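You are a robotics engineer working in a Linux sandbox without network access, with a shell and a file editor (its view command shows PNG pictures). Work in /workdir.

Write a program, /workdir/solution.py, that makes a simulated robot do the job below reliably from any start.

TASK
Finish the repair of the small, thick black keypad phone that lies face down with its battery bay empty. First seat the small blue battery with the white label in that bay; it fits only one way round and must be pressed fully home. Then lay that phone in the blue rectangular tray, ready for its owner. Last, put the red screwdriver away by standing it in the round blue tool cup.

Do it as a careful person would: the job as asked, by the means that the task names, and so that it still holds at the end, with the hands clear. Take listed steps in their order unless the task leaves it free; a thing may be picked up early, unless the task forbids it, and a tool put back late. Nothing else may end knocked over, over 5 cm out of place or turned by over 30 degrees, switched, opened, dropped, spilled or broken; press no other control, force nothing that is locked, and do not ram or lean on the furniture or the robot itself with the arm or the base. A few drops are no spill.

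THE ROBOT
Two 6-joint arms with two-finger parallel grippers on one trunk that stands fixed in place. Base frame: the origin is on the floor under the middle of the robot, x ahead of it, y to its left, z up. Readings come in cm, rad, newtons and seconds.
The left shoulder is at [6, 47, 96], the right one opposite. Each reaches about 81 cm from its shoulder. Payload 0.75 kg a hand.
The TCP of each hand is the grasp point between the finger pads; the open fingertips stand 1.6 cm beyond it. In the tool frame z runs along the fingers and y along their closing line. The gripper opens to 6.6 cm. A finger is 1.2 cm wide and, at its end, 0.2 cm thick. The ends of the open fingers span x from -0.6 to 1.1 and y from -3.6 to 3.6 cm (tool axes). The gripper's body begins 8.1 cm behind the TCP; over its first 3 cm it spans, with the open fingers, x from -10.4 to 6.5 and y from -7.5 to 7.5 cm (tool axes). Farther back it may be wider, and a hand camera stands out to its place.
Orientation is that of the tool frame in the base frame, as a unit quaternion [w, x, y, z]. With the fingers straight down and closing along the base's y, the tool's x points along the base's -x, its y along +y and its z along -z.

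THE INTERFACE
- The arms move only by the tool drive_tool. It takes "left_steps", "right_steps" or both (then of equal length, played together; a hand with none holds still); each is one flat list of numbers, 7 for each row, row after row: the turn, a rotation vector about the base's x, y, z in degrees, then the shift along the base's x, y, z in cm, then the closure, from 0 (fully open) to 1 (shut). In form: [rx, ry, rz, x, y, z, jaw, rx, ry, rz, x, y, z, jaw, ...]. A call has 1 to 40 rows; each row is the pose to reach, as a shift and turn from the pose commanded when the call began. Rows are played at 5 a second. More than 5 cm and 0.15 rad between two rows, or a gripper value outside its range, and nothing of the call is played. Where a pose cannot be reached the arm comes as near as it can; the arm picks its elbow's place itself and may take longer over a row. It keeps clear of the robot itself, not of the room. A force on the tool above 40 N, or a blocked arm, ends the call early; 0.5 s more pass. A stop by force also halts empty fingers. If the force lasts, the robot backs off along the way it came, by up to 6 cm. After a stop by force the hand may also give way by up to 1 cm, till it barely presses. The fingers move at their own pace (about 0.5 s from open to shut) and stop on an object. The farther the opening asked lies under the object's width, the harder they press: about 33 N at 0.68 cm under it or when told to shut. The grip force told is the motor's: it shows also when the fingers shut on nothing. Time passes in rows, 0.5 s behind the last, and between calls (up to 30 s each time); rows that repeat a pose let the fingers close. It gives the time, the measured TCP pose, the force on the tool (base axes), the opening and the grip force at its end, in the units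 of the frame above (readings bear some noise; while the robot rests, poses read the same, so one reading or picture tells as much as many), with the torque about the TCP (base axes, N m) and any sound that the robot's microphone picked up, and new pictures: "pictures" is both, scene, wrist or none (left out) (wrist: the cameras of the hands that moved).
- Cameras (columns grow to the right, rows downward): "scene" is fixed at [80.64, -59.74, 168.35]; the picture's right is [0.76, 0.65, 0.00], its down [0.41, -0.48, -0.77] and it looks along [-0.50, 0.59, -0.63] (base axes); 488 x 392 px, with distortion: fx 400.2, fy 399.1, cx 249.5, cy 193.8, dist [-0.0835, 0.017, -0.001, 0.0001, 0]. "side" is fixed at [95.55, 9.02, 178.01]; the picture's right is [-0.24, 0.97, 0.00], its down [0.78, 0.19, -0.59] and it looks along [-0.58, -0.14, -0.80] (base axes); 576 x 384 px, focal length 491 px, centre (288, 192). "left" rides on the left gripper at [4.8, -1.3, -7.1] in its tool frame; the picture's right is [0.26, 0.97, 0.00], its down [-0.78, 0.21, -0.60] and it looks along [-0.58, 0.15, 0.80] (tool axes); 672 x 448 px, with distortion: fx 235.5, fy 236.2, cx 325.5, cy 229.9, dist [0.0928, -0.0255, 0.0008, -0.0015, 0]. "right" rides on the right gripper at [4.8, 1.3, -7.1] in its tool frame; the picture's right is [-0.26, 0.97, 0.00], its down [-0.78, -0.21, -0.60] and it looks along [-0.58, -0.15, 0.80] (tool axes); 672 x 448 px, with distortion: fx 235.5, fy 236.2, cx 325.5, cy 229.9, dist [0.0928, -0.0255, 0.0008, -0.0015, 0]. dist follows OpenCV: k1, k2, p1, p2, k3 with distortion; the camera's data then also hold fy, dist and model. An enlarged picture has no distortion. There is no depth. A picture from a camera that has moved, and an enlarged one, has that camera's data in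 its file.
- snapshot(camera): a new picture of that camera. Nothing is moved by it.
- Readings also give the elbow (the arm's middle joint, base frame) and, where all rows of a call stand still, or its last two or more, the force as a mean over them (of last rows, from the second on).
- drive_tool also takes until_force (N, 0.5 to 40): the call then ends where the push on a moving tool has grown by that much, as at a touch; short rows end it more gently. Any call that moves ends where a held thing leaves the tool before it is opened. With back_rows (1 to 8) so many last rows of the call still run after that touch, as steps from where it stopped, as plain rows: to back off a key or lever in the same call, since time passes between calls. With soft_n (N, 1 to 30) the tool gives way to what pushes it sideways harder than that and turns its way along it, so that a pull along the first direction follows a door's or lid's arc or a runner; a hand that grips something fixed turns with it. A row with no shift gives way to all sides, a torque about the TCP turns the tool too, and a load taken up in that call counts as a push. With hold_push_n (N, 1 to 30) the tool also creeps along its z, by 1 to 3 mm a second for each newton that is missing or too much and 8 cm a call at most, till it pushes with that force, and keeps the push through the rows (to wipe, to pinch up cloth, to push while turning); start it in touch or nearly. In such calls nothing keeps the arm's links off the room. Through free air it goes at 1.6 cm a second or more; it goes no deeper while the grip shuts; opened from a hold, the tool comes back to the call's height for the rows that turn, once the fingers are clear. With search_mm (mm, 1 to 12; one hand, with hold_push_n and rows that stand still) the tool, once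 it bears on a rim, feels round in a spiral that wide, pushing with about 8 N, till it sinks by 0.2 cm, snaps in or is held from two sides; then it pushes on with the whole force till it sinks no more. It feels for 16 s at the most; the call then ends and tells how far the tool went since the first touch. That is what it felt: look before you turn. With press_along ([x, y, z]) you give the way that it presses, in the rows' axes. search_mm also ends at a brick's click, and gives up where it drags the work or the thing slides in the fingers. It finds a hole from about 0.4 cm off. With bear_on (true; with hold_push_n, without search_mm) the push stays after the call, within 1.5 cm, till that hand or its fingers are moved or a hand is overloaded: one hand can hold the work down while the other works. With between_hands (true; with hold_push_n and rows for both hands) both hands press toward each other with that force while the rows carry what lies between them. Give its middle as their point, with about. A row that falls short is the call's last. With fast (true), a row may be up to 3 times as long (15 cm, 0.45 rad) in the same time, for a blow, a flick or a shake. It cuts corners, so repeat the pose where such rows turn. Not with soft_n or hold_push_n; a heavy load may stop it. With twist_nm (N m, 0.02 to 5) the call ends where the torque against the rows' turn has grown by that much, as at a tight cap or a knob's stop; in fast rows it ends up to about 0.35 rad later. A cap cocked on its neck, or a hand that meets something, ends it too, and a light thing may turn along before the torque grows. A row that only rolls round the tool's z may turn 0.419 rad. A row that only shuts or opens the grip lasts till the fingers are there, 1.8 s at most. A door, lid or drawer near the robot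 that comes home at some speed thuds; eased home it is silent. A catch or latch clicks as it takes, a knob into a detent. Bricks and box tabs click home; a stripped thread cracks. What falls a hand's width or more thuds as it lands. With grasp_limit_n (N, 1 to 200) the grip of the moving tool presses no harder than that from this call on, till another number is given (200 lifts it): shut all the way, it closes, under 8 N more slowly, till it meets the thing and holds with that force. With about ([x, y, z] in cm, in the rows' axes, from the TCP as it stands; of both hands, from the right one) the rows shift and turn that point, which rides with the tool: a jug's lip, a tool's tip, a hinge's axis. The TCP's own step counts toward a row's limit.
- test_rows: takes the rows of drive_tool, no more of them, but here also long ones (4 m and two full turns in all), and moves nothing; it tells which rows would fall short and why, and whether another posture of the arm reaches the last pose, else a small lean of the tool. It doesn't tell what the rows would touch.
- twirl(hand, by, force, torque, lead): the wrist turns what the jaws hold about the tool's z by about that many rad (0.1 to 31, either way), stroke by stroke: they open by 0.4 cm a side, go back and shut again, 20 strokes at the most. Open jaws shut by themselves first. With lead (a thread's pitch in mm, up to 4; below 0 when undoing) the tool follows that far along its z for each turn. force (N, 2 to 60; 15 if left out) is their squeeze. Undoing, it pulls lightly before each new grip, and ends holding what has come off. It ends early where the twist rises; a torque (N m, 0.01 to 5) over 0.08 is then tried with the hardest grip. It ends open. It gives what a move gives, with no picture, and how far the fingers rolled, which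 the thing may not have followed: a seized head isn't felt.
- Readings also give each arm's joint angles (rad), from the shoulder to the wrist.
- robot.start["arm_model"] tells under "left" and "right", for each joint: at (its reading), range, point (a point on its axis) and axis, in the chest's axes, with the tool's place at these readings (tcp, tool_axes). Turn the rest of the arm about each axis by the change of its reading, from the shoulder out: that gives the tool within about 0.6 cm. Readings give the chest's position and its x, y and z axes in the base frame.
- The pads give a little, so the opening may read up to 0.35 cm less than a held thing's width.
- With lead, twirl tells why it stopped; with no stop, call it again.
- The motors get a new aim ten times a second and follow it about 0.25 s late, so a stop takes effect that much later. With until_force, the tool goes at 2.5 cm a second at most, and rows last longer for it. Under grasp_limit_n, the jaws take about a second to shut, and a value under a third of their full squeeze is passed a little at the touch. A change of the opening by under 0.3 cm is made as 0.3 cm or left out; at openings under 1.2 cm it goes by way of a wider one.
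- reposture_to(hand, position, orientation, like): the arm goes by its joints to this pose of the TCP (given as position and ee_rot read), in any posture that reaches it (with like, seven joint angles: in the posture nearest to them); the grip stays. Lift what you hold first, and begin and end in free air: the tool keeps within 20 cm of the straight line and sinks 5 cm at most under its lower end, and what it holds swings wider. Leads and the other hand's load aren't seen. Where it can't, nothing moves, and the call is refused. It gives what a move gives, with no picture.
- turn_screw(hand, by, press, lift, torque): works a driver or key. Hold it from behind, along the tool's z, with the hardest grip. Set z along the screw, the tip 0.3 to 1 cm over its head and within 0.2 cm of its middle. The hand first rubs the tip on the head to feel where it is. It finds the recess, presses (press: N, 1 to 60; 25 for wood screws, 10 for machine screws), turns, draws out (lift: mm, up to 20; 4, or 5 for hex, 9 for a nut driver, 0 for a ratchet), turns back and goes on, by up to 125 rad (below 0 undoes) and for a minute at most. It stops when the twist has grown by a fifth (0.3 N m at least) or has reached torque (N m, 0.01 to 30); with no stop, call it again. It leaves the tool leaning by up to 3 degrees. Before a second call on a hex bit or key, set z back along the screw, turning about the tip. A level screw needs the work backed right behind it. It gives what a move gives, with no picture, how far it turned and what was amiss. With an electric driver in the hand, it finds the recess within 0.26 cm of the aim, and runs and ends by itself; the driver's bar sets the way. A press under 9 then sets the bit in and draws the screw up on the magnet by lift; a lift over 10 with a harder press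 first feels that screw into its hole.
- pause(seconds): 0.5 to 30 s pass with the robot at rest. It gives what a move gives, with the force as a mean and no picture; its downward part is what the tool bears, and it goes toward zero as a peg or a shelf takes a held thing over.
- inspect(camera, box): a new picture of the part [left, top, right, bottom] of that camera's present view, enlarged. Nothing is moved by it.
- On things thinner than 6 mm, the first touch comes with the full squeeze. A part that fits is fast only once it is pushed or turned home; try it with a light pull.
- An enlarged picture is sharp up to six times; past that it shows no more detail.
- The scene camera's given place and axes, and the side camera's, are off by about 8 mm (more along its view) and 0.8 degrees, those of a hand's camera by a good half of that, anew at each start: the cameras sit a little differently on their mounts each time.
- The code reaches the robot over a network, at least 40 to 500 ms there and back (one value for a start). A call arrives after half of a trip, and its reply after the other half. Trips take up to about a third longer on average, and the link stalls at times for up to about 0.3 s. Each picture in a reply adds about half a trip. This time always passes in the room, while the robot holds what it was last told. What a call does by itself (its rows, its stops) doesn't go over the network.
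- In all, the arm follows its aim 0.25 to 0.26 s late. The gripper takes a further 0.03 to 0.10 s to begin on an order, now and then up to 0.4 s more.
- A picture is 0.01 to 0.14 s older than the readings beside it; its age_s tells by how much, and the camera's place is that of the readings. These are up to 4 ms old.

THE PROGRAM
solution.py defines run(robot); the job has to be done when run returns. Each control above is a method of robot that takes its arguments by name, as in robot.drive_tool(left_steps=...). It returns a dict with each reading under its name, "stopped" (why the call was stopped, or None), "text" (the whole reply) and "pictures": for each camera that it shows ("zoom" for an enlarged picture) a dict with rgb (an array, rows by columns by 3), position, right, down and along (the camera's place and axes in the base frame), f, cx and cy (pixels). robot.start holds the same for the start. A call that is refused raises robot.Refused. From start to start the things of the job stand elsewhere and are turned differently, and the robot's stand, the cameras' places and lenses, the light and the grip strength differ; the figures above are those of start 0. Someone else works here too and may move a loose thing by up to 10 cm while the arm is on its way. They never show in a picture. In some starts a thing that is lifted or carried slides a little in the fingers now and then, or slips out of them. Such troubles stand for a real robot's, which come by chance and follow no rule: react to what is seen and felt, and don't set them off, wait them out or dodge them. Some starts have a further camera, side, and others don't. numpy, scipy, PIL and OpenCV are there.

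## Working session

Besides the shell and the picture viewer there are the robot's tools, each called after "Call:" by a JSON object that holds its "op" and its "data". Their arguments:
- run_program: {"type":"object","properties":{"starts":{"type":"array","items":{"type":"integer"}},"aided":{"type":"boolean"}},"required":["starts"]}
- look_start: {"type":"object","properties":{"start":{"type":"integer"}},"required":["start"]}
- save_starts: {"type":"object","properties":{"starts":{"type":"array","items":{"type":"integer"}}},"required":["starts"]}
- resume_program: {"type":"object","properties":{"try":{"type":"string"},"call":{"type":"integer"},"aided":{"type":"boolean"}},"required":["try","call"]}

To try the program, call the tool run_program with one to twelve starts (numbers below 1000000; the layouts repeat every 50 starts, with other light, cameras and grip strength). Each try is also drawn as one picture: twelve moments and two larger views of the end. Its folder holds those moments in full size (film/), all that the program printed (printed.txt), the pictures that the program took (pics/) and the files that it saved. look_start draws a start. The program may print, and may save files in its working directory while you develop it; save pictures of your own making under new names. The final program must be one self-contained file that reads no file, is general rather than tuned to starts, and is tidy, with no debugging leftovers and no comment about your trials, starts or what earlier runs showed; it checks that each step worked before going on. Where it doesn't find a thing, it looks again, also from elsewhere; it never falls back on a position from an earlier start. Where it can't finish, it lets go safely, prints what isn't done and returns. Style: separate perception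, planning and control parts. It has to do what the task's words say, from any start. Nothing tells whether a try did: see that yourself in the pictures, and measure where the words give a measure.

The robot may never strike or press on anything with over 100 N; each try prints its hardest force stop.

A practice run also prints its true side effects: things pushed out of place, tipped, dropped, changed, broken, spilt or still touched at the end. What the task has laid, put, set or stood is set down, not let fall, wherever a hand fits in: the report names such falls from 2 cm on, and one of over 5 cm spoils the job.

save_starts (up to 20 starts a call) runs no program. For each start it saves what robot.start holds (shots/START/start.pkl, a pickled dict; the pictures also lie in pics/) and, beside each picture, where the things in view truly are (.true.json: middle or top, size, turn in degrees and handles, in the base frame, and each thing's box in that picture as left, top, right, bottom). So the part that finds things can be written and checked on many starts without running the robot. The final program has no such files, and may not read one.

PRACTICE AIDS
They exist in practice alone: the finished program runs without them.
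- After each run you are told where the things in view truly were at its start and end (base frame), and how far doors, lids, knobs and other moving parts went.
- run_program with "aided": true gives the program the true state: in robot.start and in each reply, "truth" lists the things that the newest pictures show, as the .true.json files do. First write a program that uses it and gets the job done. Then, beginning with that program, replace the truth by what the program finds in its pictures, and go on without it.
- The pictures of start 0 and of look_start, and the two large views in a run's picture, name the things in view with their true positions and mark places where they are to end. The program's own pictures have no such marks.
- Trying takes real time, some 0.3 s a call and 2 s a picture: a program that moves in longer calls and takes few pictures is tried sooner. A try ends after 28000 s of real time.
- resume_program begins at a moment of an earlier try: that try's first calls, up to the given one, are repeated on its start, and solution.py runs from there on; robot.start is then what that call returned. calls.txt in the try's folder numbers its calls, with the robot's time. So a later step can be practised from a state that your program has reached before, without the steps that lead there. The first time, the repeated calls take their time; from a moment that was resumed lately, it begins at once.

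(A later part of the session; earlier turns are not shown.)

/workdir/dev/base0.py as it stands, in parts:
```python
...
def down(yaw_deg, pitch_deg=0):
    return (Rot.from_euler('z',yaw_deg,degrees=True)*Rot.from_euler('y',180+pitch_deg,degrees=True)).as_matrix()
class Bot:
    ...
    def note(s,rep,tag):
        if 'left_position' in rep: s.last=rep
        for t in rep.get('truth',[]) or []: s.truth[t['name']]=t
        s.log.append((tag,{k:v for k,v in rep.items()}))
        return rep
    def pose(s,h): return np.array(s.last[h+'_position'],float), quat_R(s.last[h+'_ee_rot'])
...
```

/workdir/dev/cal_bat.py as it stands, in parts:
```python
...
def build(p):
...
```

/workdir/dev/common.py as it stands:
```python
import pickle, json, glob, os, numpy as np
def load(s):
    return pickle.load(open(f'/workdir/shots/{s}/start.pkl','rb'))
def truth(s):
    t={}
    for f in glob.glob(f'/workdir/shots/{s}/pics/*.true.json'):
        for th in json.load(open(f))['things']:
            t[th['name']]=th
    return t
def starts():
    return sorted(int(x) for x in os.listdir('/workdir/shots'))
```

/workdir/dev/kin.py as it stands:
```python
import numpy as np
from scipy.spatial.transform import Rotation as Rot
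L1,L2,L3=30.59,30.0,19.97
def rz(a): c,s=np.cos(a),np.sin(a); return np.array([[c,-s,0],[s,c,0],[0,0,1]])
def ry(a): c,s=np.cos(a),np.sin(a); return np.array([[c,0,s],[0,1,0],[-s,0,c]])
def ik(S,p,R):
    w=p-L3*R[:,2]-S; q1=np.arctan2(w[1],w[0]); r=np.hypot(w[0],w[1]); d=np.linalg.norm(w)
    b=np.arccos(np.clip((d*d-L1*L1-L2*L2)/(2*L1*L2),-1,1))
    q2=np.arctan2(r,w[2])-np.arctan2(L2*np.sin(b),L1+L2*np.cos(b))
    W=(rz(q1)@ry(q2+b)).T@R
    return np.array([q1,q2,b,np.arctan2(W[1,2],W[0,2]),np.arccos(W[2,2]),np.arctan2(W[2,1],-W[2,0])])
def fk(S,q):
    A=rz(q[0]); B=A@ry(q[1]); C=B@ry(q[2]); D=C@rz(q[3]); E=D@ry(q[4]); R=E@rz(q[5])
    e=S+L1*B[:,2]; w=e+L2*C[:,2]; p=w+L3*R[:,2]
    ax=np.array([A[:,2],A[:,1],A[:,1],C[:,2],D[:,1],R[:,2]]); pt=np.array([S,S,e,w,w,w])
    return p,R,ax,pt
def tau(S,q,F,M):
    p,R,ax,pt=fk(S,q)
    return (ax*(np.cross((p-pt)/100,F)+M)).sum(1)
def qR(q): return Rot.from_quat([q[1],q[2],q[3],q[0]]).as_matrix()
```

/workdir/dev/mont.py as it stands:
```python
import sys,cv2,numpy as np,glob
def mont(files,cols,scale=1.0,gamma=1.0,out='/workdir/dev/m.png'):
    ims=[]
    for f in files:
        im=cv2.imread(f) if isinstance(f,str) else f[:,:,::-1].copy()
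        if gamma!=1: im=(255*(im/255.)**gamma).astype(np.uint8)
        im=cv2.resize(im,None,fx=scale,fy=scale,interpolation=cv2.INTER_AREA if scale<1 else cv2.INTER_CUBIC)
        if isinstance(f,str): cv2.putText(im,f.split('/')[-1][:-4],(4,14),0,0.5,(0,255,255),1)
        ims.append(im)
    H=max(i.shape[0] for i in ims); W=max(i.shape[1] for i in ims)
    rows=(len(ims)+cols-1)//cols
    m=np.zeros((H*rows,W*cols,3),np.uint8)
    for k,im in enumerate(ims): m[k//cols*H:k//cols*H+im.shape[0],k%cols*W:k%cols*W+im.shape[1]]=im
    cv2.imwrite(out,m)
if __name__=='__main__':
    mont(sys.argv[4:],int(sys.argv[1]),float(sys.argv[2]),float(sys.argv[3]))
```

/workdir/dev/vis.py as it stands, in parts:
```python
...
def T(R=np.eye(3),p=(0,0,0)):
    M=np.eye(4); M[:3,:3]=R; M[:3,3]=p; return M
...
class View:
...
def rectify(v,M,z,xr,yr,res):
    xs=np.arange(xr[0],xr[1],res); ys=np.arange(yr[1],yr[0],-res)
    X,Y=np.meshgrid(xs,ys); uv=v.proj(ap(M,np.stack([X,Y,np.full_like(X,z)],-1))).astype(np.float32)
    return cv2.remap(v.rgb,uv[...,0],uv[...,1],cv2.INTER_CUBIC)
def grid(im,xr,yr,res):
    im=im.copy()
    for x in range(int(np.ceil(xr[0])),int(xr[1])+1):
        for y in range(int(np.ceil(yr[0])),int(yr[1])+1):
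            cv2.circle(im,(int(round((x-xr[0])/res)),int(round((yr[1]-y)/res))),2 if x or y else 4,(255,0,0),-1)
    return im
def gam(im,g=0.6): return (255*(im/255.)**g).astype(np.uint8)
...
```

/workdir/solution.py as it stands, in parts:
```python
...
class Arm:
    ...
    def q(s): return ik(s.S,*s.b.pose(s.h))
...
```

```bash
cd /workdir; python3 - <<'E'
import pickle,glob,numpy as np
np.set_printoptions(suppress=True,precision=2,linewidth=160)
for d in sorted(glob.glob('runs/*'))[-3:]:
    data,out=pickle.load(open(d+'/right.pkl','rb'))
    print(d)
    for k in range(0,30,5):
        o=out[k:k+5]; print(o[0][0],o[0][1],'err mm by iter',[ (np.array([np.linalg.norm(x[2][i]) for x in o])*10).round(1) for i in range(3)],'creep',(np.array([np.linalg.norm(x[3]) for x in o])*10).round(1))
data,out=pickle.load(open(d+'/right.pkl','rb'))
for q0,dc,dq,sl,n in data[15:33]: print(n,'slack',(sl*1e3).round(0),'dc',(dc*1e3).round(1),'dq',(dq*1e3).round(1))
E
```

```text
runs/007_start10
left [ 30.  25. 104.] err mm by iter [array([5.3, 5. , 2. , 2.6, 2.9]), array([3.3, 4.4, 2.6, 2.1, 2.6]), array([3.1, 3.5, 3.1, 2.5, 1.5])] creep [1.4 1.  1.5 0.4 0.7]
left [ 40.  14. 104.] err mm by iter [array([7.1, 1.6, 1.1, 1.2, 1.1]), array([0.8, 0.8, 1.1, 0.9, 0.9]), array([1.8, 1.3, 1.5, 2.1, 1.3])] creep [0.4 0.4 0.3 0.6 0.5]
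left [ 40.   4. 104.] err mm by iter [array([ 1. , 12.4,  6. , 19. ,  9.6]), array([ 0.8, 11. ,  1.5, 32.7,  5.4]), array([ 0.7,  9.6,  4.5, 15.8,  3.4])] creep [0.2 0.6 2.6 0.9 1.4]
right [ 30. -25. 104.] err mm by iter [array([4.7, 3.2, 0.8, 3.5, 2.8]), array([3.5, 3.3, 1.5, 1.9, 2.5]), array([2.2, 3.4, 3.8, 3.6, 3.6])] creep [1.3 0.8 1.5 0.6 1.3]
right [ 40. -14. 104.] err mm by iter [array([8.5, 1.7, 3.1, 2.3, 3.3]), array([2. , 1.5, 1.1, 1.4, 2.4]), array([0.6, 2.6, 0.7, 3.2, 2.1])] creep [0.4 0.3 0.3 1.7 1.1]
right [ 40.  -4. 104.] err mm by iter [array([ 4.4, 24.9, 23.5,  5.5, 24.6]), array([ 3.6, 24.6, 20. , 17.3, 23.6]), array([ 2.7, 10.8, 38.4,  3.4, 23.6])] creep [0.5 1.2 2.8 1.1 2.2]
runs/007_start8
left [ 30.  25. 104.] err mm by iter [array([3.5, 2.3, 1.4, 2.9, 2.4]), array([4.5, 2.6, 1.4, 2.8, 4. ]), array([4.9, 4. , 0.8, 3. , 4. ])] creep [1.2 0.4 0.5 1.1 1. ]
left [ 40.  14. 104.] err mm by iter [array([2.9, 2. , 1.5, 0.7, 2.6]), array([1.9, 3.4, 1.3, 1.1, 2.7]), array([0.6, 3.7, 0.6, 1.4, 2. ])] creep [0.4 0.5 0.5 1.2 0.5]
left [ 40.   4. 104.] err mm by iter [array([ 5.9, 22.9, 13.9,  8.7, 20.8]), array([ 4.7, 17.4, 11.9,  6.8, 22.6]), array([ 4.3, 19.2, 16.2,  6.7, 14. ])] creep [0.3 0.2 1.9 1.2 0.5]
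right [ 30. -25. 104.] err mm by iter [array([3.6, 2. , 1.7, 4.5, 1.4]), array([1.9, 1.4, 2. , 1.7, 0.6]), array([1.9, 2.2, 2.9, 0.9, 0.8])] creep [1.  0.3 0.7 0.4 0.6]
right [ 40. -14. 104.] err mm by iter [array([3.8, 2.1, 1.6, 2.6, 1.6]), array([3.2, 3.6, 1. , 1.3, 2.7]), array([3.9, 2.3, 2. , 2.6, 3.5])] creep [1.1 1.1 1.3 1.6 1. ]
right [ 40.  -4. 104.] err mm by iter [array([25.4,  3.9,  7.5, 17.7, 12.4]), array([25. ,  7.9,  6.1, 15.4, 16.2]), array([33.3, 13. ,  6.3, 15.7, 13.9])] creep [0.2 0.2 0.6 5.2 0.4]
runs/007_start9
left [ 30.  25. 104.] err mm by iter [array([3.2, 1. , 1.9, 1.6, 1.4]), array([2.4, 1.1, 2.5, 1.9, 0.8]), array([2.4, 1.6, 1.7, 1.8, 1.1])] creep [0.8 0.6 0.5 0.3 0.4]
left [ 40.  14. 104.] err mm by iter [array([7.2, 1.6, 1.3, 1.1, 0.9]), array([2.4, 1.9, 1.3, 0.5, 2.2]), array([2.8, 2.7, 1. , 1.7, 2.4])] creep [0.6 0.5 0.6 0.5 0.7]
left [ 40.   4. 104.] err mm by iter [array([10.6, 20. , 28.1,  9.5, 18.5]), array([28.4, 12.7, 30.2, 12.1, 10.5]), array([28. , 14.5, 15.9, 14.6, 12.5])] creep [0.4 0.3 0.5 7.5 0.2]
right [ 30. -25. 104.] err mm by iter [array([5.5, 4.7, 5.1, 3.9, 1. ]), array([4.4, 3.8, 3.9, 4.3, 1.1]), array([4. , 4.1, 3.1, 5.3, 2.2])] creep [1.2 1.5 1.  0.9 0.6]
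right [ 40. -14. 104.] err mm by iter [array([6.4, 1.1, 0.2, 0.8, 0.7]), array([1. , 0.6, 0.1, 0.5, 0.4]), array([1. , 0.8, 0.9, 0.9, 0.5])] creep [0.3 0.4 0.6 0.6 0.5]
right [ 40.  -4. 104.] err mm by iter [array([13.5,  6.4, 13.1, 13.9, 23.5]), array([16.2, 23.1,  8.5, 14.4, 14. ]), array([13.5,  8.5,  7.1, 29.9, 17.4])] creep [0.3 3.1 0.3 0.5 0.9]
9 slack [-3. 19. -9. -1.  3. -4.] dc [  33.7  566.9 -739.5    2.3  184.6  -30.3] dq [  28.5  566.4 -717.4    4.2  166.6  -31.9]
1 slack [ 3. 19. -9. -1.  5. -4.] dc [ -0.4   0.6 -22.1  -3.   16.1   9.3] dq [  0.5   9.3 -35.2  -1.8  26.6   0.5]
1 slack [ 2. 19. -9. -2.  5.  4.] dc [ -5.9 -46.1  31.   -0.1 -19.9   1.2] dq [ -1.6  -7.6   9.7   0.7 -11.1   1. ]
2 slack [ -2. -19.   9.  -2.  -5.   4.] dc [ -14.6   57.3 -113.7    6.4  129.5   61.1] dq [ -13.7   27.5 -108.3    1.1  128.3   61.2]
1 slack [-3. 19. -9.  2.  5.  4.] dc [ -0.3 -45.   30.3   1.8 -17.5  -0.1] dq [ -2.3  -9.4  16.4   3.9 -13.    2. ]
1 slack [ -1. -19.   9.   2.  -5.   2.] dc [  5.9  39.2 -21.7  -5.5  14.2  -7.7] dq [ 0.8  1.6 -5.8 -0.3  8.7 -2.9]
1 slack [ 3. 19. -9. -2.  5. -3.] dc [-35.  -56.2  43.6  -4.8 -56.2 -65.9] dq [-27.5 -17.   23.2  -8.2 -44.4 -64.8]
1 slack [ -3. -19.   9.  -2.  -5.  -4.] dc [-1.5 -1.9  2.5  6.9 -2.4 -0.3] dq [-0.6 -0.9  1.1  1.9 -0.9 -0.4]
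1 slack [ -3. -19.   9.   2.  -5.  -4.] dc [-0.9 -1.   1.4  1.6 -1.5  0.1] dq [ -5.9  -8.4  15.5  11.1 -17.6  -6.5]
2 slack [ -3. -19.   9.   2.  -5.  -4.] dc [ 54.6 -11.9  35.5 -12.2 -12.9 104.7] dq [ 53.8 -11.   34.2 -17.8  -9.2 106.9]
1 slack [  3. -19.   9.  -2.  -5.   4.] dc [-11.1  -0.9   1.4  12.4  -3.7 -17.4] dq [ -6.   -1.9   2.7   9.9  -3.2 -13.2]
1 slack [ -3. -18.   8.   2.  -5.  -4.] dc [  6.8  37.4 -17.8  -4.2  -0.6  11.1] dq [ 2.5  1.1 -2.1 -1.6 -2.7  8.7]
2 slack [ 1. 19. -8. -1. -3.  4.] dc [ 21.   11.  -10.6  -0.2 -10.2 170.3] dq [ 19.2  16.2 -18.   -1.8  -1.6 165.8]
1 slack [ 3. 19. -9.  1. -5.  4.] dc [  0.2 -42.7  26.1   2.6  -6.5   4.5] dq [-0.  -3.6  6.4  0.7 -5.5  0.1]
1 slack [  3. -19.   9.   2.  -5.   4.] dc [ 0.2 -1.6  1.8  0.8 -1.   4.4] dq [ 1.5 -1.1  1.5 -0.  -0.3  9.7]
6 slack [  2. -19.   9.   2.  -5.   4.] dc [ 110.4  550.8 -887.    -0.6  346.1  -99.5] dq [ 109.5  458.7 -751.     3.1  274.2  -91.8]
1 slack [ 3. 19. -9.  2. -5. -4.] dc [  -0.4   54.7 -118.1   -7.1   81.3   -0. ] dq [  0.6  16.1 -39.9  -7.1  44.   -4. ]
1 slack [ 2. 19. -9. -2.  5. -4.] dc [ -5.9  38.6 -78.2   6.8  28.   11.6] dq [  0.   20.8 -40.7   1.8   7.2   8.9]
```

```bash
cd /workdir; cat dev/base0.py dev/kin.py > solution.py; cat >> solution.py <<'E'
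def run(robot):
    b=Bot(robot); h='right'; S=np.array([6,-47,96.]); out=[]
    def rec(tag,qc): out.append((tag,b.last['clock'],qc.copy(),ik(S,*b.pose(h)),np.array(b.last['right_joint angles'])[[0,1,3,4,5,6]],b.last['right_wrist_force'],b.last['right_position']))
    qc=ik(S,*b.pose(h))
    def cmd(qn,tag,n=1,hold=0,pauses=1):
        nonlocal qc
        c0,C0,_,_=fk(S,qc); rows=[]
        for k in list(range(1,n+1))+[n]*hold:
            c,C,_,_=fk(S,qc+(qn-qc)*k/n); rows+=list(Rot.from_matrix(C@C0.T).as_rotvec(degrees=True))+list(c-c0)+[0]
        b.note(robot.drive_tool(right_steps=[float(x) for x in rows]),tag); qc=qn; rec(tag,qc)
        for i in range(pauses): b.note(robot.pause(seconds=0.5),'p'); rec('p',qc)
    cmd(ik(S,np.array([38,-15,98.]),down(40)),'go',16,0,6)
    for i in range(3): cmd(qc,'zero',1,0,1)
    for j,st in ((1,.006),(2,.004),(4,.003),(0,.002)):
        for d in [1]*8+[-1]*16+[1]*12:
            cmd(qc+np.eye(6)[j]*st*d,'j%d'%j,1,0,1)
    for i in range(6):
        cmd(qc+np.array([.02,.06,.05,0,-.05,0])*(-1)**(i+1),'big',1+i//2*2,0,4)
    pickle.dump(out,open('id.pkl','wb'))
E
cat > dev/plot.py <<'E'
import cv2,numpy as np
def plot(series,W=1500,H=170,out='/workdir/dev/m.png'):
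    ims=[]
    cols=[(200,0,0),(0,0,220),(0,150,0),(0,0,0),(200,0,200)]
    for name,ys in series:
        im=np.full((H,W,3),255,np.uint8); lo=min(np.min(y) for y in ys); hi=max(np.max(y) for y in ys)+1e-9
        for y,c in zip(ys,cols):
            p=np.c_[40+np.arange(len(y))*(W-50)/len(y),H-8-(np.array(y)-lo)/(hi-lo)*(H-25)].astype(np.int32)
            cv2.polylines(im,[p],False,c,1,cv2.LINE_AA)
            for u in p: cv2.circle(im,tuple(u.tolist()),1,c,-1)
        cv2.putText(im,'%s  %.2f..%.2f'%(name,lo,hi),(2,12),0,.45,(0,0,0),1); im[-1]=0; ims.append(im)
    cv2.imwrite(out,np.vstack(ims))
E
```

```text
(no output)
```

Call:
{"op": "run_program", "data": {"starts": [10]}}

```text
start 10: the program ran to its end; ended at 352 s after 331 calls; force stops 0; side effects: none; picture: runs/008_start10/film.png
truly, at the start (base frame, cm): keypad phone middle [38.2, -12.7, 90.7], turned -131.0 degrees; blue parts tray middle [34.8, 22.5, 91.7], turned -30.0 degrees; red screwdriver middle [42.0, 0.3, 90.5], turned 164.0 degrees; blue tool cup middle [58.2, 8.5, 94.3], turned -96.0 degrees; swivel cap middle [43.6, 5.8, 90.6], turned to -0.0 degrees (shut 0.0, open 360.0); blue battery middle [49.0, -18.0, 90.3], turned -90.0 degrees
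truly, at the end (base frame, cm): keypad phone middle [34.7, -21.1, 90.7], turned -140.0 degrees; blue parts tray middle [34.8, 22.5, 91.7], turned -30.0 degrees; red screwdriver middle [42.0, 0.3, 90.5], turned 164.0 degrees; blue tool cup middle [58.2, 8.5, 94.3], turned -96.0 degrees; blue battery middle [49.0, -18.0, 90.3], turned -90.0 degrees; swivel cap middle [43.6, 5.8, 90.6], turned to -0.0 degrees (shut 0.0, open 360.0); phone battery middle [64.2, -7.1, 90.7], turned -36.0 degrees; red work mat top [66.3, -17.3, 90.3], turned -90.0 degrees; opened phone middle [64.9, -6.1, 90.8], turned -36.0 degrees; plum 6.5 inch screen guard middle [65.0, -26.4, 90.0], turned -77.0 degrees; white foam sheet middle [63.5, -9.5, 76.6], turned -90.0 degrees; old screen middle [66.1, -36.5, 90.1], turned -91.0 degrees; white glue tube middle [67.0, -36.1, 91.4], turned -78.0 degrees; yellow pry pick middle [77.1, -15.1, 90.1], turned -93.0 degrees; white glue cap middle [77.8, -11.8, 90.4], turned 155.0 degrees; swivel cap middle [74.4, 4.4, 90.6], turned to 0.0 degrees (shut 0.0, open 360.0)
truly, parts that move: swivel cap turns from 0 (shut) to 360 (open) degrees: -0 at the start, -0 to -0 on the way, -0 at the end; swivel cap turns from 0 (shut) to 360 (open) degrees: -0 at the start, -0 to -0 on the way, -0 at the end; swivel cap turns from 0 (shut) to 360 (open) degrees: 0 at the start, 0 to 0 on the way, 0 at the end
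```

```bash
cd /workdir/dev; python3 - <<'E'
import pickle,glob,numpy as np
from plot import plot
d=sorted(glob.glob('../runs/*'))[-1]
o=pickle.load(open(d+'/id.pkl','rb'))
C=np.array([x[2] for x in o])*1e3;Q=np.array([x[3] for x in o])*1e3
plot([('joint %d cmd(blue) q(red)'%j,[C[:,j]-C[0,j],Q[:,j]-C[0,j]]) for j in (0,1,2,4)]+[('lag %d'%j,[C[:,j]-Q[:,j]]) for j in (0,1,2,4)],W=1700,H=150)
E
```

```text
(no output)
```

View /workdir/dev/m.png

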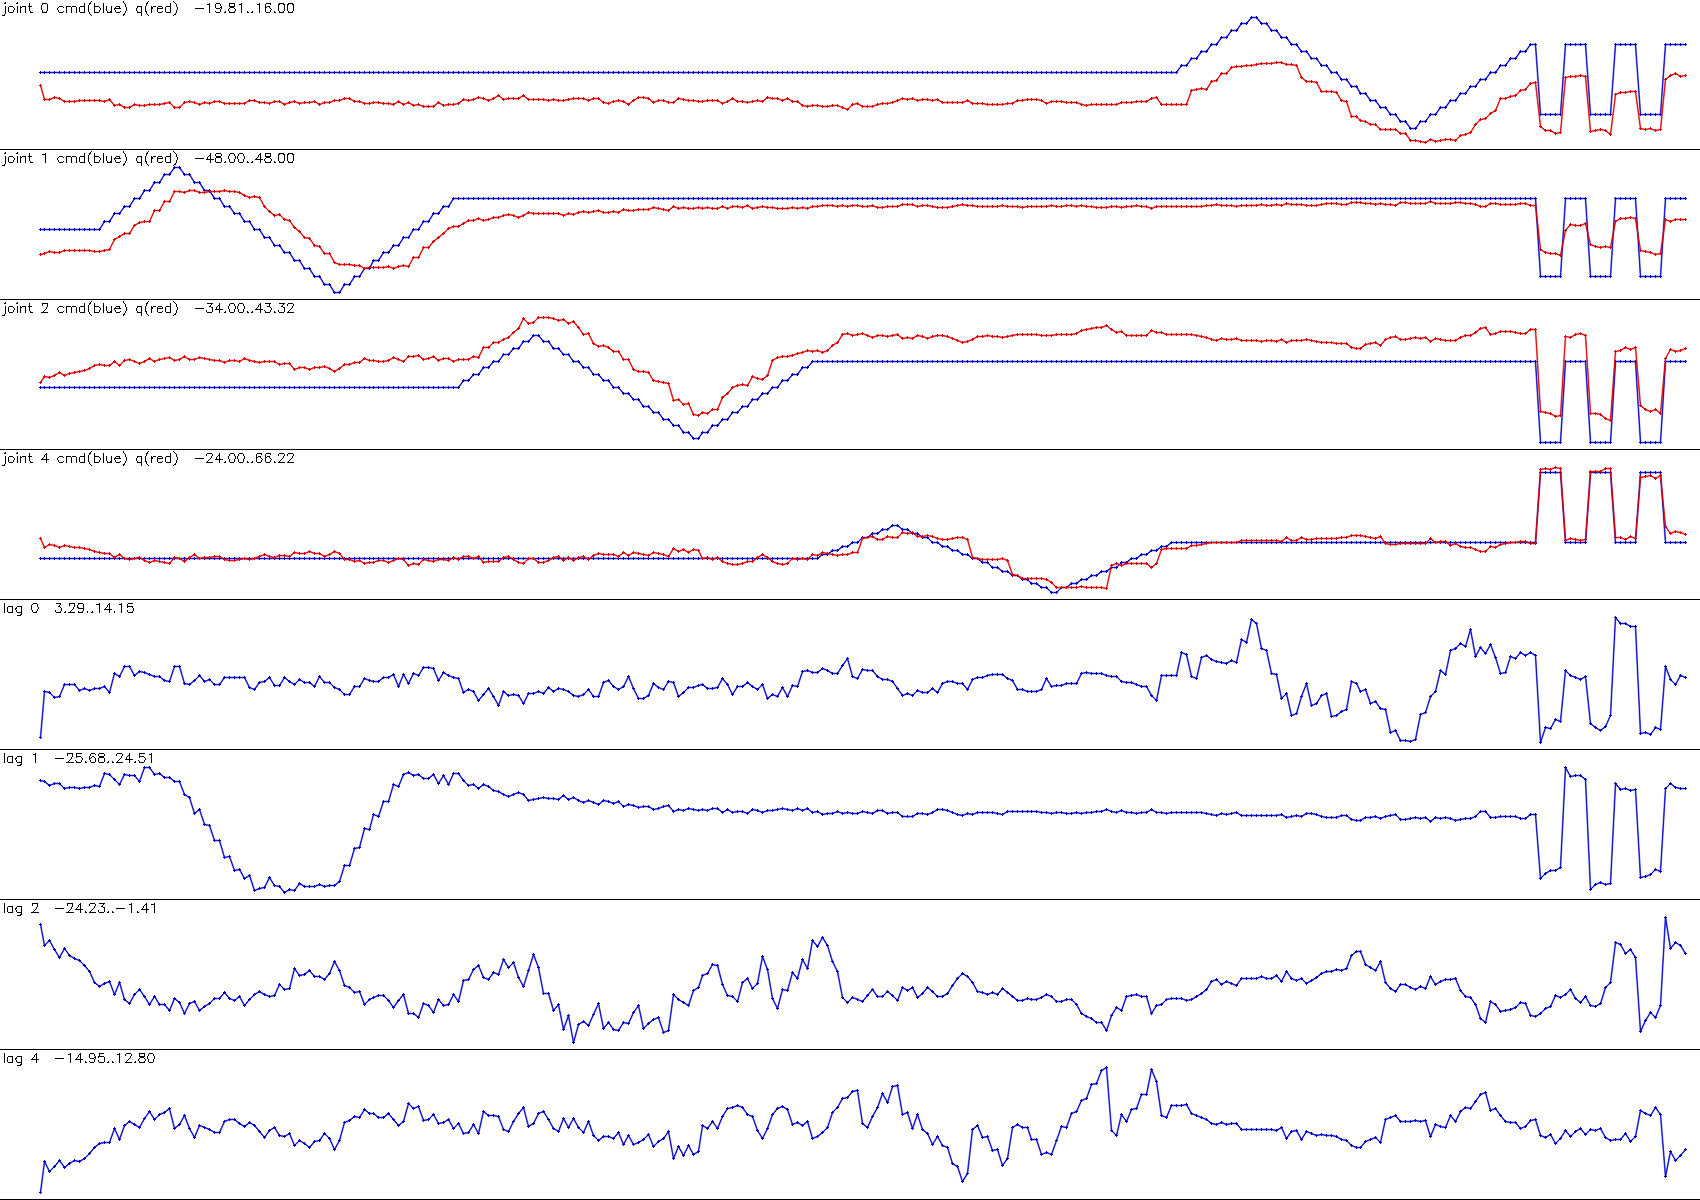

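```bash
cd /workdir; cat dev/base0.py dev/kin.py > solution.py; cat >> solution.py <<'E'
class Arm:
    def __init__(s,b,h):
        s.b=b; s.h=h; s.S=np.array([6,47 if h=='left' else -47,96.])
    def move(s,p,R,D,th,hold=1,rtol=0):
        p0,R0=s.b.pose(s.h); q0=ik(s.S,p0,R0)
        rv=Rot.from_matrix(R@R0.T).as_rotvec()
        if np.linalg.norm(rv)<rtol: rv*=0
        n=int(max(1,np.ceil(np.linalg.norm(p-p0)/2.0),np.ceil(np.linalg.norm(rv)/0.08)))
        rows=[]; qp=q0
        def row(q):
            c,C,_,_=fk(s.S,q); return list(Rot.from_matrix(C@R0.T).as_rotvec(degrees=True))+list(c-p0)+[0]
        for k in range(1,n+1):
            qk=ik(s.S,p0+(p-p0)*k/n,Rot.from_rotvec(rv*k/n).as_matrix()@R0)
            sl=np.clip((qk-qp)/th,-1,1)*D; qp=qk
            rows+=row(qk+sl)
        rows+=rows[-7:]*hold+row(qk)
        rep=s.b.note(s.b.r.drive_tool(**{s.h+'_steps':[float(x) for x in rows]}),'m')
        return s.b.pose(s.h)[0]-p
def run(robot):
    b=Bot(robot)
    out=[]
    V={'A':(np.zeros(6),1,0,0),'B':(np.array([0,20,0,0,0,0])*1e-3,.002,1,.012),'C':(np.array([2.5,20,5,0,0,0])*1e-3,.002,1,.012),'D':(np.array([2.5,20,5,1,3,3])*1e-3,.002,1,0),'E':(np.array([2.5,17,4,0,0,0])*1e-3,.002,3,.012)}
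    for h,sg in (('left',1),('right',-1)):
        a=Arm(b,h)
        for c in ([30,sg*25,99],[42,sg*14,99]):
          for name,v in V.items():
            c=np.array(c,float); rng=np.random.default_rng(int(c[0]+sg))
            for t in range(4):
                p=c+rng.normal(size=3)*(0.3 if t%2 else 1.0); R=down(-sg*40+rng.normal()*2,rng.normal())
                e=[a.move(p,R,*v) for i in range(4)]
                out.append((name,h,c,e))
        a.move(np.array([30,sg*35,112.]),down(0),*V['A'])
    pickle.dump(out,open('o.pkl','wb'))
E
```

```text
(no output)
```

Call:
{"op": "run_program", "data": {"starts": [8,9]}}

```text
start 8: the program ran to its end; ended at 433 s after 322 calls; force stops 0; side effects: none; picture: runs/009_start8/film.png
truly, at the start (base frame, cm): keypad phone middle [34.3, -3.2, 90.7], turned -123.0 degrees; blue parts tray middle [36.2, 23.6, 91.7], turned -30.0 degrees; red screwdriver middle [50.3, 7.6, 90.5], turned -101.0 degrees; blue tool cup middle [61.1, 7.5, 94.3], turned -90.0 degrees; swivel cap middle [44.7, 8.7, 90.6], turned to -0.0 degrees (shut 0.0, open 360.0); blue battery middle [44.0, -18.0, 90.3], turned -90.0 degrees; phone battery middle [59.2, -7.1, 90.7], turned -36.0 degrees; opened phone middle [59.9, -6.1, 90.8], turned -36.0 degrees; red work mat top [61.3, -17.3, 90.3], turned -90.0 degrees; silver middle frame middle [54.6, 31.2, 90.3], turned -2.0 degrees; plum 6.5 inch screen guard middle [60.0, -26.4, 90.0], turned -77.0 degrees
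truly, at the end (base frame, cm): keypad phone middle [34.3, -3.2, 90.7], turned -123.0 degrees; blue parts tray middle [36.2, 23.6, 91.7], turned -30.0 degrees; red screwdriver middle [50.3, 7.6, 90.5], turned -101.0 degrees; blue tool cup middle [61.1, 7.5, 94.3], turned -90.0 degrees; blue battery middle [44.0, -18.0, 90.3], turned -90.0 degrees; silver middle frame middle [54.6, 31.2, 90.3], turned -2.0 degrees; power button middle [35.4, -7.0, 90.7], slid to -0.0 (shut 0.0, open 0.1); swivel cap middle [44.7, 8.7, 90.6], turned to -0.0 degrees (shut 0.0, open 360.0); old screen middle [61.1, -36.5, 90.1], turned -91.0 degrees; plum 6.5 inch screen guard middle [60.0, -26.4, 90.0], turned -77.0 degrees; white glue tube middle [62.0, -36.2, 91.4], turned -78.0 degrees; red peel tab middle [65.7, 27.2, 90.9], turned -161.0 degrees; torch box lid middle [67.5, -46.6, 95.3], turned to -0.0 degrees (shut 0.0, open 105.0); gold-edged phone case middle [66.5, 42.5, 90.5], turned -25.0 degrees; head torch middle [67.5, -46.8, 92.3], turned -84.0 degrees; black phone middle [68.0, 29.5, 90.4], turned -99.0 degrees
truly, parts that move: swivel cap turns from 0 (shut) to 360 (open) degrees: -0 at the start, -0 to -0 on the way, -0 at the end; tweezers leg turns from 0 (shut) to 3 (open) degrees: 3 at the start, 3 to 3 on the way, 3 at the end; swivel cap turns from 0 (shut) to 360 (open) degrees: -0 at the start, -0 to -0 on the way, -0 at the end; swivel cap turns from 0 (shut) to 360 (open) degrees: 0 at the start, 0 to 0 on the way, 0 at the end; torch box lid turns from 0 (shut) to 105 (open) degrees: -0 at the start, -0 to -0 on the way, -0 at the end; power button slides from 0 (shut) to 1 (open) mm: -0 at the start, -0 to -0 on the way, -0 at the end

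start 9: the program ran to its end; ended at 478 s after 322 calls; force stops 0; side effects: none; picture: runs/009_start9/film.png
truly, at the start (base frame, cm): keypad phone middle [41.2, -3.2, 90.7], turned -15.0 degrees; blue parts tray middle [39.4, 24.7, 91.7], turned -164.0 degrees; red screwdriver middle [49.3, 9.8, 90.5], turned 3.0 degrees; blue tool cup middle [58.0, 14.6, 94.3], turned 45.0 degrees; swivel cap middle [49.6, 4.0, 90.6], turned to -0.0 degrees (shut 0.0, open 360.0); silver middle frame middle [59.6, 31.2, 90.3], turned -2.0 degrees; blue battery middle [49.0, -18.0, 90.3], turned -90.0 degrees
truly, at the end (base frame, cm): keypad phone middle [41.2, -3.2, 90.7], turned -15.0 degrees; blue parts tray middle [39.4, 24.7, 91.7], turned -164.0 degrees; red screwdriver middle [49.3, 9.8, 90.5], turned 3.0 degrees; blue tool cup middle [58.0, 14.6, 94.3], turned 45.0 degrees; blue battery middle [49.0, -18.0, 90.3], turned -90.0 degrees; silver middle frame middle [59.6, 31.2, 90.3], turned -2.0 degrees; plum 6.5 inch screen guard middle [65.0, -26.4, 90.0], turned -77.0 degrees; old screen middle [66.1, -36.5, 90.1], turned -91.0 degrees; white glue tube middle [67.0, -36.1, 91.4], turned -78.0 degrees; swivel cap middle [49.6, 4.0, 90.6], turned to -0.0 degrees (shut 0.0, open 360.0)
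truly, parts that move: swivel cap turns from 0 (shut) to 360 (open) degrees: -0 at the start, -0 to -0 on the way, -0 at the end; tweezers leg turns from 0 (shut) to 3 (open) degrees: 3 at the start, 3 to 3 on the way, 3 at the end; swivel cap turns from 0 (shut) to 360 (open) degrees: -0 at the start, -0 to -0 on the way, -0 at the end; swivel cap turns from 0 (shut) to 360 (open) degrees: 0 at the start, 0 to 0 on the way, 0 at the end
```

```bash
cd /workdir; python3 - <<'E'
import pickle,glob,numpy as np
np.set_printoptions(suppress=True,precision=2,linewidth=160)
o=sum([pickle.load(open(d+'/o.pkl','rb')) for d in sorted(glob.glob('runs/*'))[-2:]],[])
for n in 'ABCDE':
  for cx in (30,42):
    e=np.array([x[3] for x in o if x[0]==n and x[2][0]==cx])*10
    print(n,cx,'xy med',np.median(np.linalg.norm(e[...,:2],axis=2),0),'max',np.max(np.linalg.norm(e[...,:2],axis=2),0),'z med',np.median(abs(e[...,2]),0),'max',np.max(abs(e[...,2]),0))
E
```

```text
A 30 xy med [2.17 0.66 0.89 1.  ] max [3.25 2.63 1.7  1.5 ] z med [2.52 0.81 0.96 0.61] max [7.94 3.24 2.94 1.85]
A 42 xy med [2.19 0.72 0.82 1.01] max [3.11 1.62 1.88 1.54] z med [2.01 1.07 0.76 0.96] max [7.84 7.74 5.24 3.64]
B 30 xy med [0.91 0.54 0.76 1.05] max [2.28 1.53 2.25 1.91] z med [1.93 0.7  1.37 1.39] max [3.58 3.8  4.65 3.04]
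B 42 xy med [1.59 0.72 0.81 0.88] max [2.96 1.2  1.66 2.39] z med [2.29 1.54 1.16 1.35] max [6.71 2.82 3.05 4.34]
C 30 xy med [0.87 0.66 0.45 0.45] max [1.84 1.41 1.13 1.41] z med [2.06 0.93 1.21 0.75] max [4.28 4.14 3.5  3.1 ]
C 42 xy med [1.3  0.7  0.58 0.71] max [2.41 1.97 1.18 1.25] z med [1.59 0.87 0.74 0.84] max [5.38 2.08 2.42 2.04]
D 30 xy med [0.65 0.65 0.6  0.4 ] max [1.51 1.32 1.29 1.37] z med [1.28 0.76 0.94 0.8 ] max [3.78 3.12 3.94 3.44]
D 42 xy med [0.97 0.51 0.59 0.63] max [1.84 1.51 2.07 1.75] z med [1.55 0.61 0.3  0.43] max [6.41 3.14 0.98 1.61]
E 30 xy med [0.8  0.5  0.62 0.42] max [1.21 1.45 1.74 1.12] z med [1.57 0.73 0.84 0.74] max [3.16 2.95 2.45 2.35]
E 42 xy med [0.81 0.6  0.46 0.51] max [1.56 1.39 1.73 1.44] z med [1.73 0.71 0.31 0.74] max [3.96 2.11 3.49 2.59]
```

```bash
cd /workdir; mkdir -p src
cat > src/p1_geometry.py <<'E'
"""Seat the battery in the keypad phone, lay the phone in the tray, stand the screwdriver in the cup.

Lengths are in cm, angles in rad, poses are 4 x 4 matrices. The parts of the program:
geometry, perception (shapes fitted to pictures), planning (kinematics, clearance,
grasps), control (the arms) and the job itself.
"""
import itertools
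from dataclasses import dataclass, field

import cv2
import numpy as np
from scipy import fft, ndimage
from scipy.spatial.transform import Rotation

COUNTER_Z = 90.0


# ---------------------------------------------------------------- geometry

def pose_of(rotation=np.eye(3), position=(0, 0, 0)):
    pose = np.eye(4)
    pose[:3, :3] = rotation
    pose[:3, 3] = position
    return pose


def shift(x=0.0, y=0.0, z=0.0):
    return pose_of(position=(x, y, z))


def turn(axis, angle):
    """The pose that turns by an angle about the axis 'x', 'y' or 'z'."""
    i, j = {"x": (1, 2), "y": (2, 0), "z": (0, 1)}[axis]
    pose = np.eye(4)
    pose[i, i] = pose[j, j] = np.cos(angle)
    pose[j, i] = np.sin(angle)
    pose[i, j] = -np.sin(angle)
    return pose


def flat_pose(x, y, yaw=0.0):
    """The pose of a thing that lies flat on the counter."""
    return shift(x, y, COUNTER_Z) @ turn("z", yaw)


def inverse(pose):
    return pose_of(pose[:3, :3].T, -pose[:3, :3].T @ pose[:3, 3])


def apply(pose, points):
    return np.asarray(points, float) @ pose[:3, :3].T + pose[:3, 3]


def rotation_vector(pose):
    return Rotation.from_matrix(pose[:3, :3]).as_rotvec()


def rotation_by(vector):
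    return Rotation.from_rotvec(vector).as_matrix()


def yaw_of(pose):
    return np.arctan2(pose[1, 0], pose[0, 0])


def tilt_of(pose):
    return np.arccos(np.clip(pose[2, 2], -1, 1))


def gap(a, b):
    """The distance and the angle between two poses."""
    return np.linalg.norm(a[:3, 3] - b[:3, 3]), np.linalg.norm(rotation_vector(inverse(a) @ b))


def blend(a, b, share):
    rotation = a[:3, :3] @ rotation_by(share * rotation_vector(inverse(a) @ b))
    return pose_of(rotation, (1 - share) * a[:3, 3] + share * b[:3, 3])


def unit(vectors):
    return vectors / (np.linalg.norm(vectors, axis=-1, keepdims=True) + 1e-12)


E
cat > dev/motion0.py <<'E'
class Kinematics:
    def __init__(self, start, side):
        model = start["arm_model"][side]
        points = np.array(model["point"])
        self.shoulder = points[1] + start["chest position"]
        self.upper = np.linalg.norm(points[3] - points[1])
        self.fore = np.linalg.norm(points[5] - points[3])
        self.hand = np.linalg.norm(model["tcp"] - points[5])
    def forward(self, q):
        upper = shift(*self.shoulder) @ turn("z", q[0]) @ turn("y", q[1])
        fore = upper @ shift(z=self.upper) @ turn("y", q[2])
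        return fore @ shift(z=self.fore) @ turn("z", q[3]) @ turn("y", q[4]) @ turn("z", q[5]) @ shift(z=self.hand)
    def joints(self, pose):
        wrist = pose[:3, 3] - self.hand * pose[:3, 2] - self.shoulder
        bend = np.arccos(np.clip((wrist @ wrist - self.upper ** 2 - self.fore ** 2) / (2 * self.upper * self.fore), -1, 1))
        waist = np.arctan2(wrist[1], wrist[0])
        lean = np.arctan2(np.hypot(*wrist[:2]), wrist[2]) - np.arctan2(self.fore * np.sin(bend), self.upper + self.fore * np.cos(bend))
        rest = inverse(turn("z", waist) @ turn("y", lean + bend)) @ pose
        return np.array([waist, lean, bend, np.arctan2(rest[1, 2], rest[0, 2]), np.arccos(rest[2, 2]), np.arctan2(rest[2, 1], -rest[2, 0])])
DEAD=np.array([2.5,19,5,1,2,2])*1e-3
class Arm:
    def __init__(s,robot,side):
        s.robot=robot; s.side=side; s.kin=Kinematics(robot.start,side); s.read(robot.start); s.jaw=0
    def read(s,r):
        w,x,y,z=r[s.side+'_ee_rot']; s.pose=pose_of(Rotation.from_quat([x,y,z,w]).as_matrix(),r[s.side+'_position']); s.r=r
    def go(s,target,jaw=None):
        if jaw is not None: s.jaw=jaw
        q0=s.kin.joints(s.pose); q1=s.kin.joints(target); q1[2]=max(q1[2],0.3)
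        for n in range(1,37):
            P=[s.kin.forward(q0+(q1-q0)*k/n) for k in range(n+1)]
            if all(gap(a,b)[0]<3 and gap(a,b)[1]<0.11 for a,b in zip(P,P[1:])): break
        sl=np.clip((q1-q0)/.002,-1,1)*DEAD
        Q=[q0+sl]+[q0+(q1-q0)*k/n+sl for k in range(1,n+1)]+[q1+sl,q1]
        rows=[]
        for q in Q:
            c=s.kin.forward(q); rows+=list(np.degrees(rotation_vector(c@inverse(s.pose))))+list(c[:3,3]-s.pose[:3,3])+[s.jaw]
        s.read(s.robot.drive_tool(**{s.side+'_steps':[float(x) for x in rows]}))
        if s.r['stopped']: print('stopped',s.r['stopped'])
def tool(p,yaw,tilt=0): return shift(*p)@turn('z',yaw)@turn('y',np.pi-tilt)
class Rec:
    def __init__(s,robot): s.robot=robot; s.start=robot.start; s.Refused=robot.Refused; s.log=[('start',{},robot.start)]; s.tag=''
    def __getattr__(s,n):
        def f(**kw):
            r=getattr(s.robot,n)(**kw); s.log.append((s.tag or n,kw,r)); return r
        return f
    def save(s):
        import pickle; pickle.dump(s.log,open('log.pkl','wb'))
E
cat src/p1_geometry.py dev/motion0.py > solution.py; cat >> solution.py <<'E'
def project(pic,P):
    d=np.array(P)-pic['position']; x=d@pic['right']/(d@pic['along']); y=d@pic['down']/(d@pic['along'])
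    k=pic.get('dist',[0]*5); r2=x*x+y*y; g=1+k[0]*r2+k[1]*r2*r2
    return np.array([pic['cx']+pic['f']*x*g,pic['cy']+pic['f']*y*g])
def run(robot):
    robot=Rec(robot); T={t['name']:t for t in robot.start['truth']}
    L,R=Arm(robot,'left'),Arm(robot,'right')
    L.go(tool([24,40,112],-0.3))
    side=robot.start['pictures']['side']
    p=np.array([45,-15,108.]); v=unit(p-side['position']); z=unit(np.array([0,0,-1.])+v*v[2])
    x=v; P=pose_of(np.c_[x,np.cross(z,x),z],p+z*6)
    for roll,jaw in ((0,0),(0,1),(np.pi/2,0),(-np.pi/2,1)):
        R.go(P@turn('z',roll),jaw); R.go(P@turn('z',roll))
        u=project(side,apply(R.pose,[0,0,-7])); robot.tag='hand'
        robot.inspect(camera='side',box=[int(u[0]-135),int(u[1]-90),int(u[0]+135),int(u[1]+90)]); robot.tag=''
    R.go(tool([24,-40,112],0.3),0)
    for name,zs in (('blue parts tray',((8,0),(6,.9),(10,-1.2))),('red screwdriver',((4,0),(3,1.2),(4,-1.4))),('blue tool cup',((14,0),(13,.6),(13,-.5)))):
        c=np.array(T[name]['centre']); az=np.arctan2(c[1]-47,c[0]-6); d=np.array([np.cos(az),np.sin(az),0])
        for k,(h,dy) in enumerate(zs):
            tilt=0.6 if 'cup' in name else 0.1
            P=tool([c[0],c[1],90+h],az,tilt)@turn('z',dy)
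            if 'cup' in name: P=shift(*(-1*d))@P
            if 'tray' in name: P=shift(z=5)@P@shift(x=-2)
            if k==0: L.go(shift(z=6)@shift(*(-5*d))@P)
            L.go(P); robot.tag=name
            pic=robot.snapshot(camera='left')['pictures']['left']; u=project(pic,c)
            half=150 if 'tray' in name else 130
            u=np.clip(u,[half*1.5,half],[672-half*1.5,448-half])
            robot.inspect(camera='left',box=[int(u[0]-half*1.5),int(u[1]-half),int(u[0]+half*1.5),int(u[1]+half)]); robot.tag=''
        L.go(shift(z=8)@shift(*(-5*d))@L.pose)
    robot.save()
E
```

```text
(no output)
```

Call:
{"op": "run_program", "data": {"starts": [11], "aided": true}}

```text
start 11: the program ran to its end; ended at 81 s after 47 calls; force stops 0; side effects: none; picture: runs/010_start11/film.png
truly, at the start (base frame, cm): keypad phone middle [32.0, -6.4, 90.7], turned -127.0 degrees; blue parts tray middle [39.6, 23.4, 91.7], turned -20.0 degrees; red screwdriver middle [38.2, 4.3, 90.5], turned 105.0 degrees; blue tool cup middle [53.6, 12.3, 94.3], turned -38.0 degrees; blue battery middle [44.0, -18.0, 90.3], turned -90.0 degrees; swivel cap middle [43.8, 5.8, 90.6], turned to -0.0 degrees (shut 0.0, open 360.0); phone battery middle [59.2, -7.1, 90.7], turned -36.0 degrees; opened phone middle [59.9, -6.1, 90.8], turned -36.0 degrees; red work mat top [61.3, -17.3, 90.3], turned -90.0 degrees; silver middle frame middle [54.6, 31.2, 90.3], turned -2.0 degrees
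truly, at the end (base frame, cm): keypad phone middle [32.0, -6.4, 90.7], turned -127.0 degrees; blue parts tray middle [39.6, 23.4, 91.7], turned -20.0 degrees; red screwdriver middle [38.2, 4.3, 90.5], turned 105.0 degrees; blue tool cup middle [53.6, 12.3, 94.3], turned -38.0 degrees; swivel cap middle [43.8, 5.8, 90.6], turned to -0.0 degrees (shut 0.0, open 360.0); silver middle frame middle [54.6, 31.2, 90.3], turned -2.0 degrees; tweezers leg middle [66.7, 14.1, 90.4], turned to 3.0 degrees (shut 0.0, open 3.0); straight tweezers middle [66.4, 14.1, 90.1], turned -99.0 degrees; red peel tab middle [65.7, 27.2, 90.9], turned -161.0 degrees; left board screw middle [60.2, -1.0, 90.8], turned to 0.0 degrees (shut 0.0, open 1080.0); power button middle [58.0, -2.4, 90.7], slid to -0.0 (shut 0.0, open 0.1); black phone middle [68.0, 29.5, 90.4], turned -99.0 degrees; swivel cap middle [69.4, 4.4, 90.6], turned to 0.0 degrees (shut 0.0, open 360.0); power button middle [72.9, 16.2, 90.5], slid to -0.0 (shut 0.0, open 0.1); opened phone middle [59.9, -6.1, 90.8], turned -36.0 degrees; grey phone middle [73.0, 20.2, 90.5], turned -98.0 degrees
truly, parts that move: swivel cap turns from 0 (shut) to 360 (open) degrees: -0 at the start, -0 to -0 on the way, -0 at the end; swivel cap turns from 0 (shut) to 360 (open) degrees: -0 at the start, -0 to -0 on the way, -0 at the end; tweezers leg turns from 0 (shut) to 3 (open) degrees: 3 at the start, 3 to 3 on the way, 3 at the end; swivel cap turns from 0 (shut) to 360 (open) degrees: 0 at the start, 0 to 0 on the way, 0 at the end; power button slides from 0 (shut) to 1 (open) mm: -0 at the start, -0 to -0 on the way, -0 at the end; left board screw turns from 0 (shut) to 1080 (open) degrees: 0 at the start, 0 to 0 on the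 way, 0 at the end
```

```bash
cd /workdir/dev; python3 - <<'E'
from vis import *
from mont import mont
import glob
d=sorted(glob.glob('../runs/*'))[-1]; print(d)
L=pickle.load(open(d+'/log.pkl','rb')); ims=[]; k=0
for tag,kw,r in L:
    if 'right_position' in r: last=r
    if tag=='hand':
        v=View(r['pictures']['zoom']); q=last['right_ee_rot']; P=T(Rot.from_quat([*q[1:],q[0]]).as_matrix(),last['right_position'])
        B=np.eye(4); B[:3,:3]=np.c_[[0,1,0],[0,0,1],[1,0,0]] if k<2 else np.c_[[1,0,0],[0,0,1],[0,-1,0]]
        im=gam(rectify(v,np.linalg.inv(v.pose)@P@B,0,(-12,12),(-16,4),0.05),0.5)
        ims.append(grid(im,(-12,12),(-16,4),0.05)); k+=1
mont(ims,4)
E
```

```text
../runs/010_start11
```

View /workdir/dev/m.png

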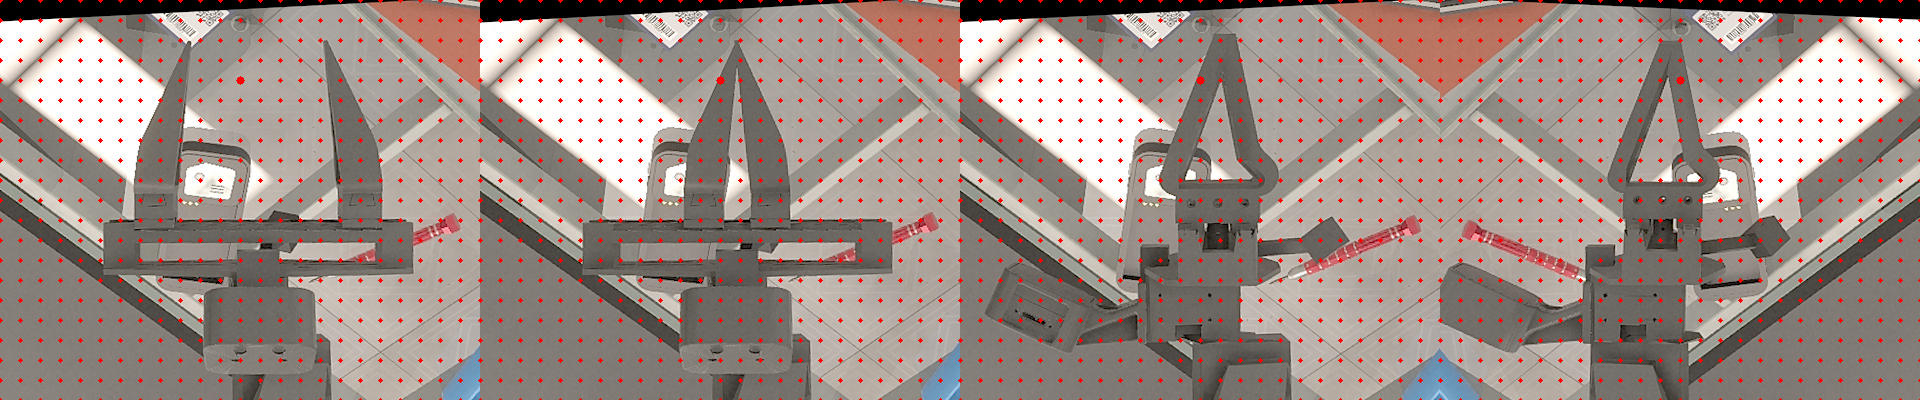

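```bash
cd /workdir/dev
cat >> vis.py <<'E'
def zooms2(run):
    L=pickle.load(open(f'/workdir/runs/{run}/log.pkl','rb'))
    return [(tag,View(r['pictures']['zoom'])) for tag,kw,r in L if 'zoom' in r.get('pictures',{})]
E
python3 - <<'E'
from vis import *
from mont import mont
Z=zooms2('010_start11')[4:]
mont([v.rgb for t,v in Z],3,0.8)
E
```

```text
(no output)
```

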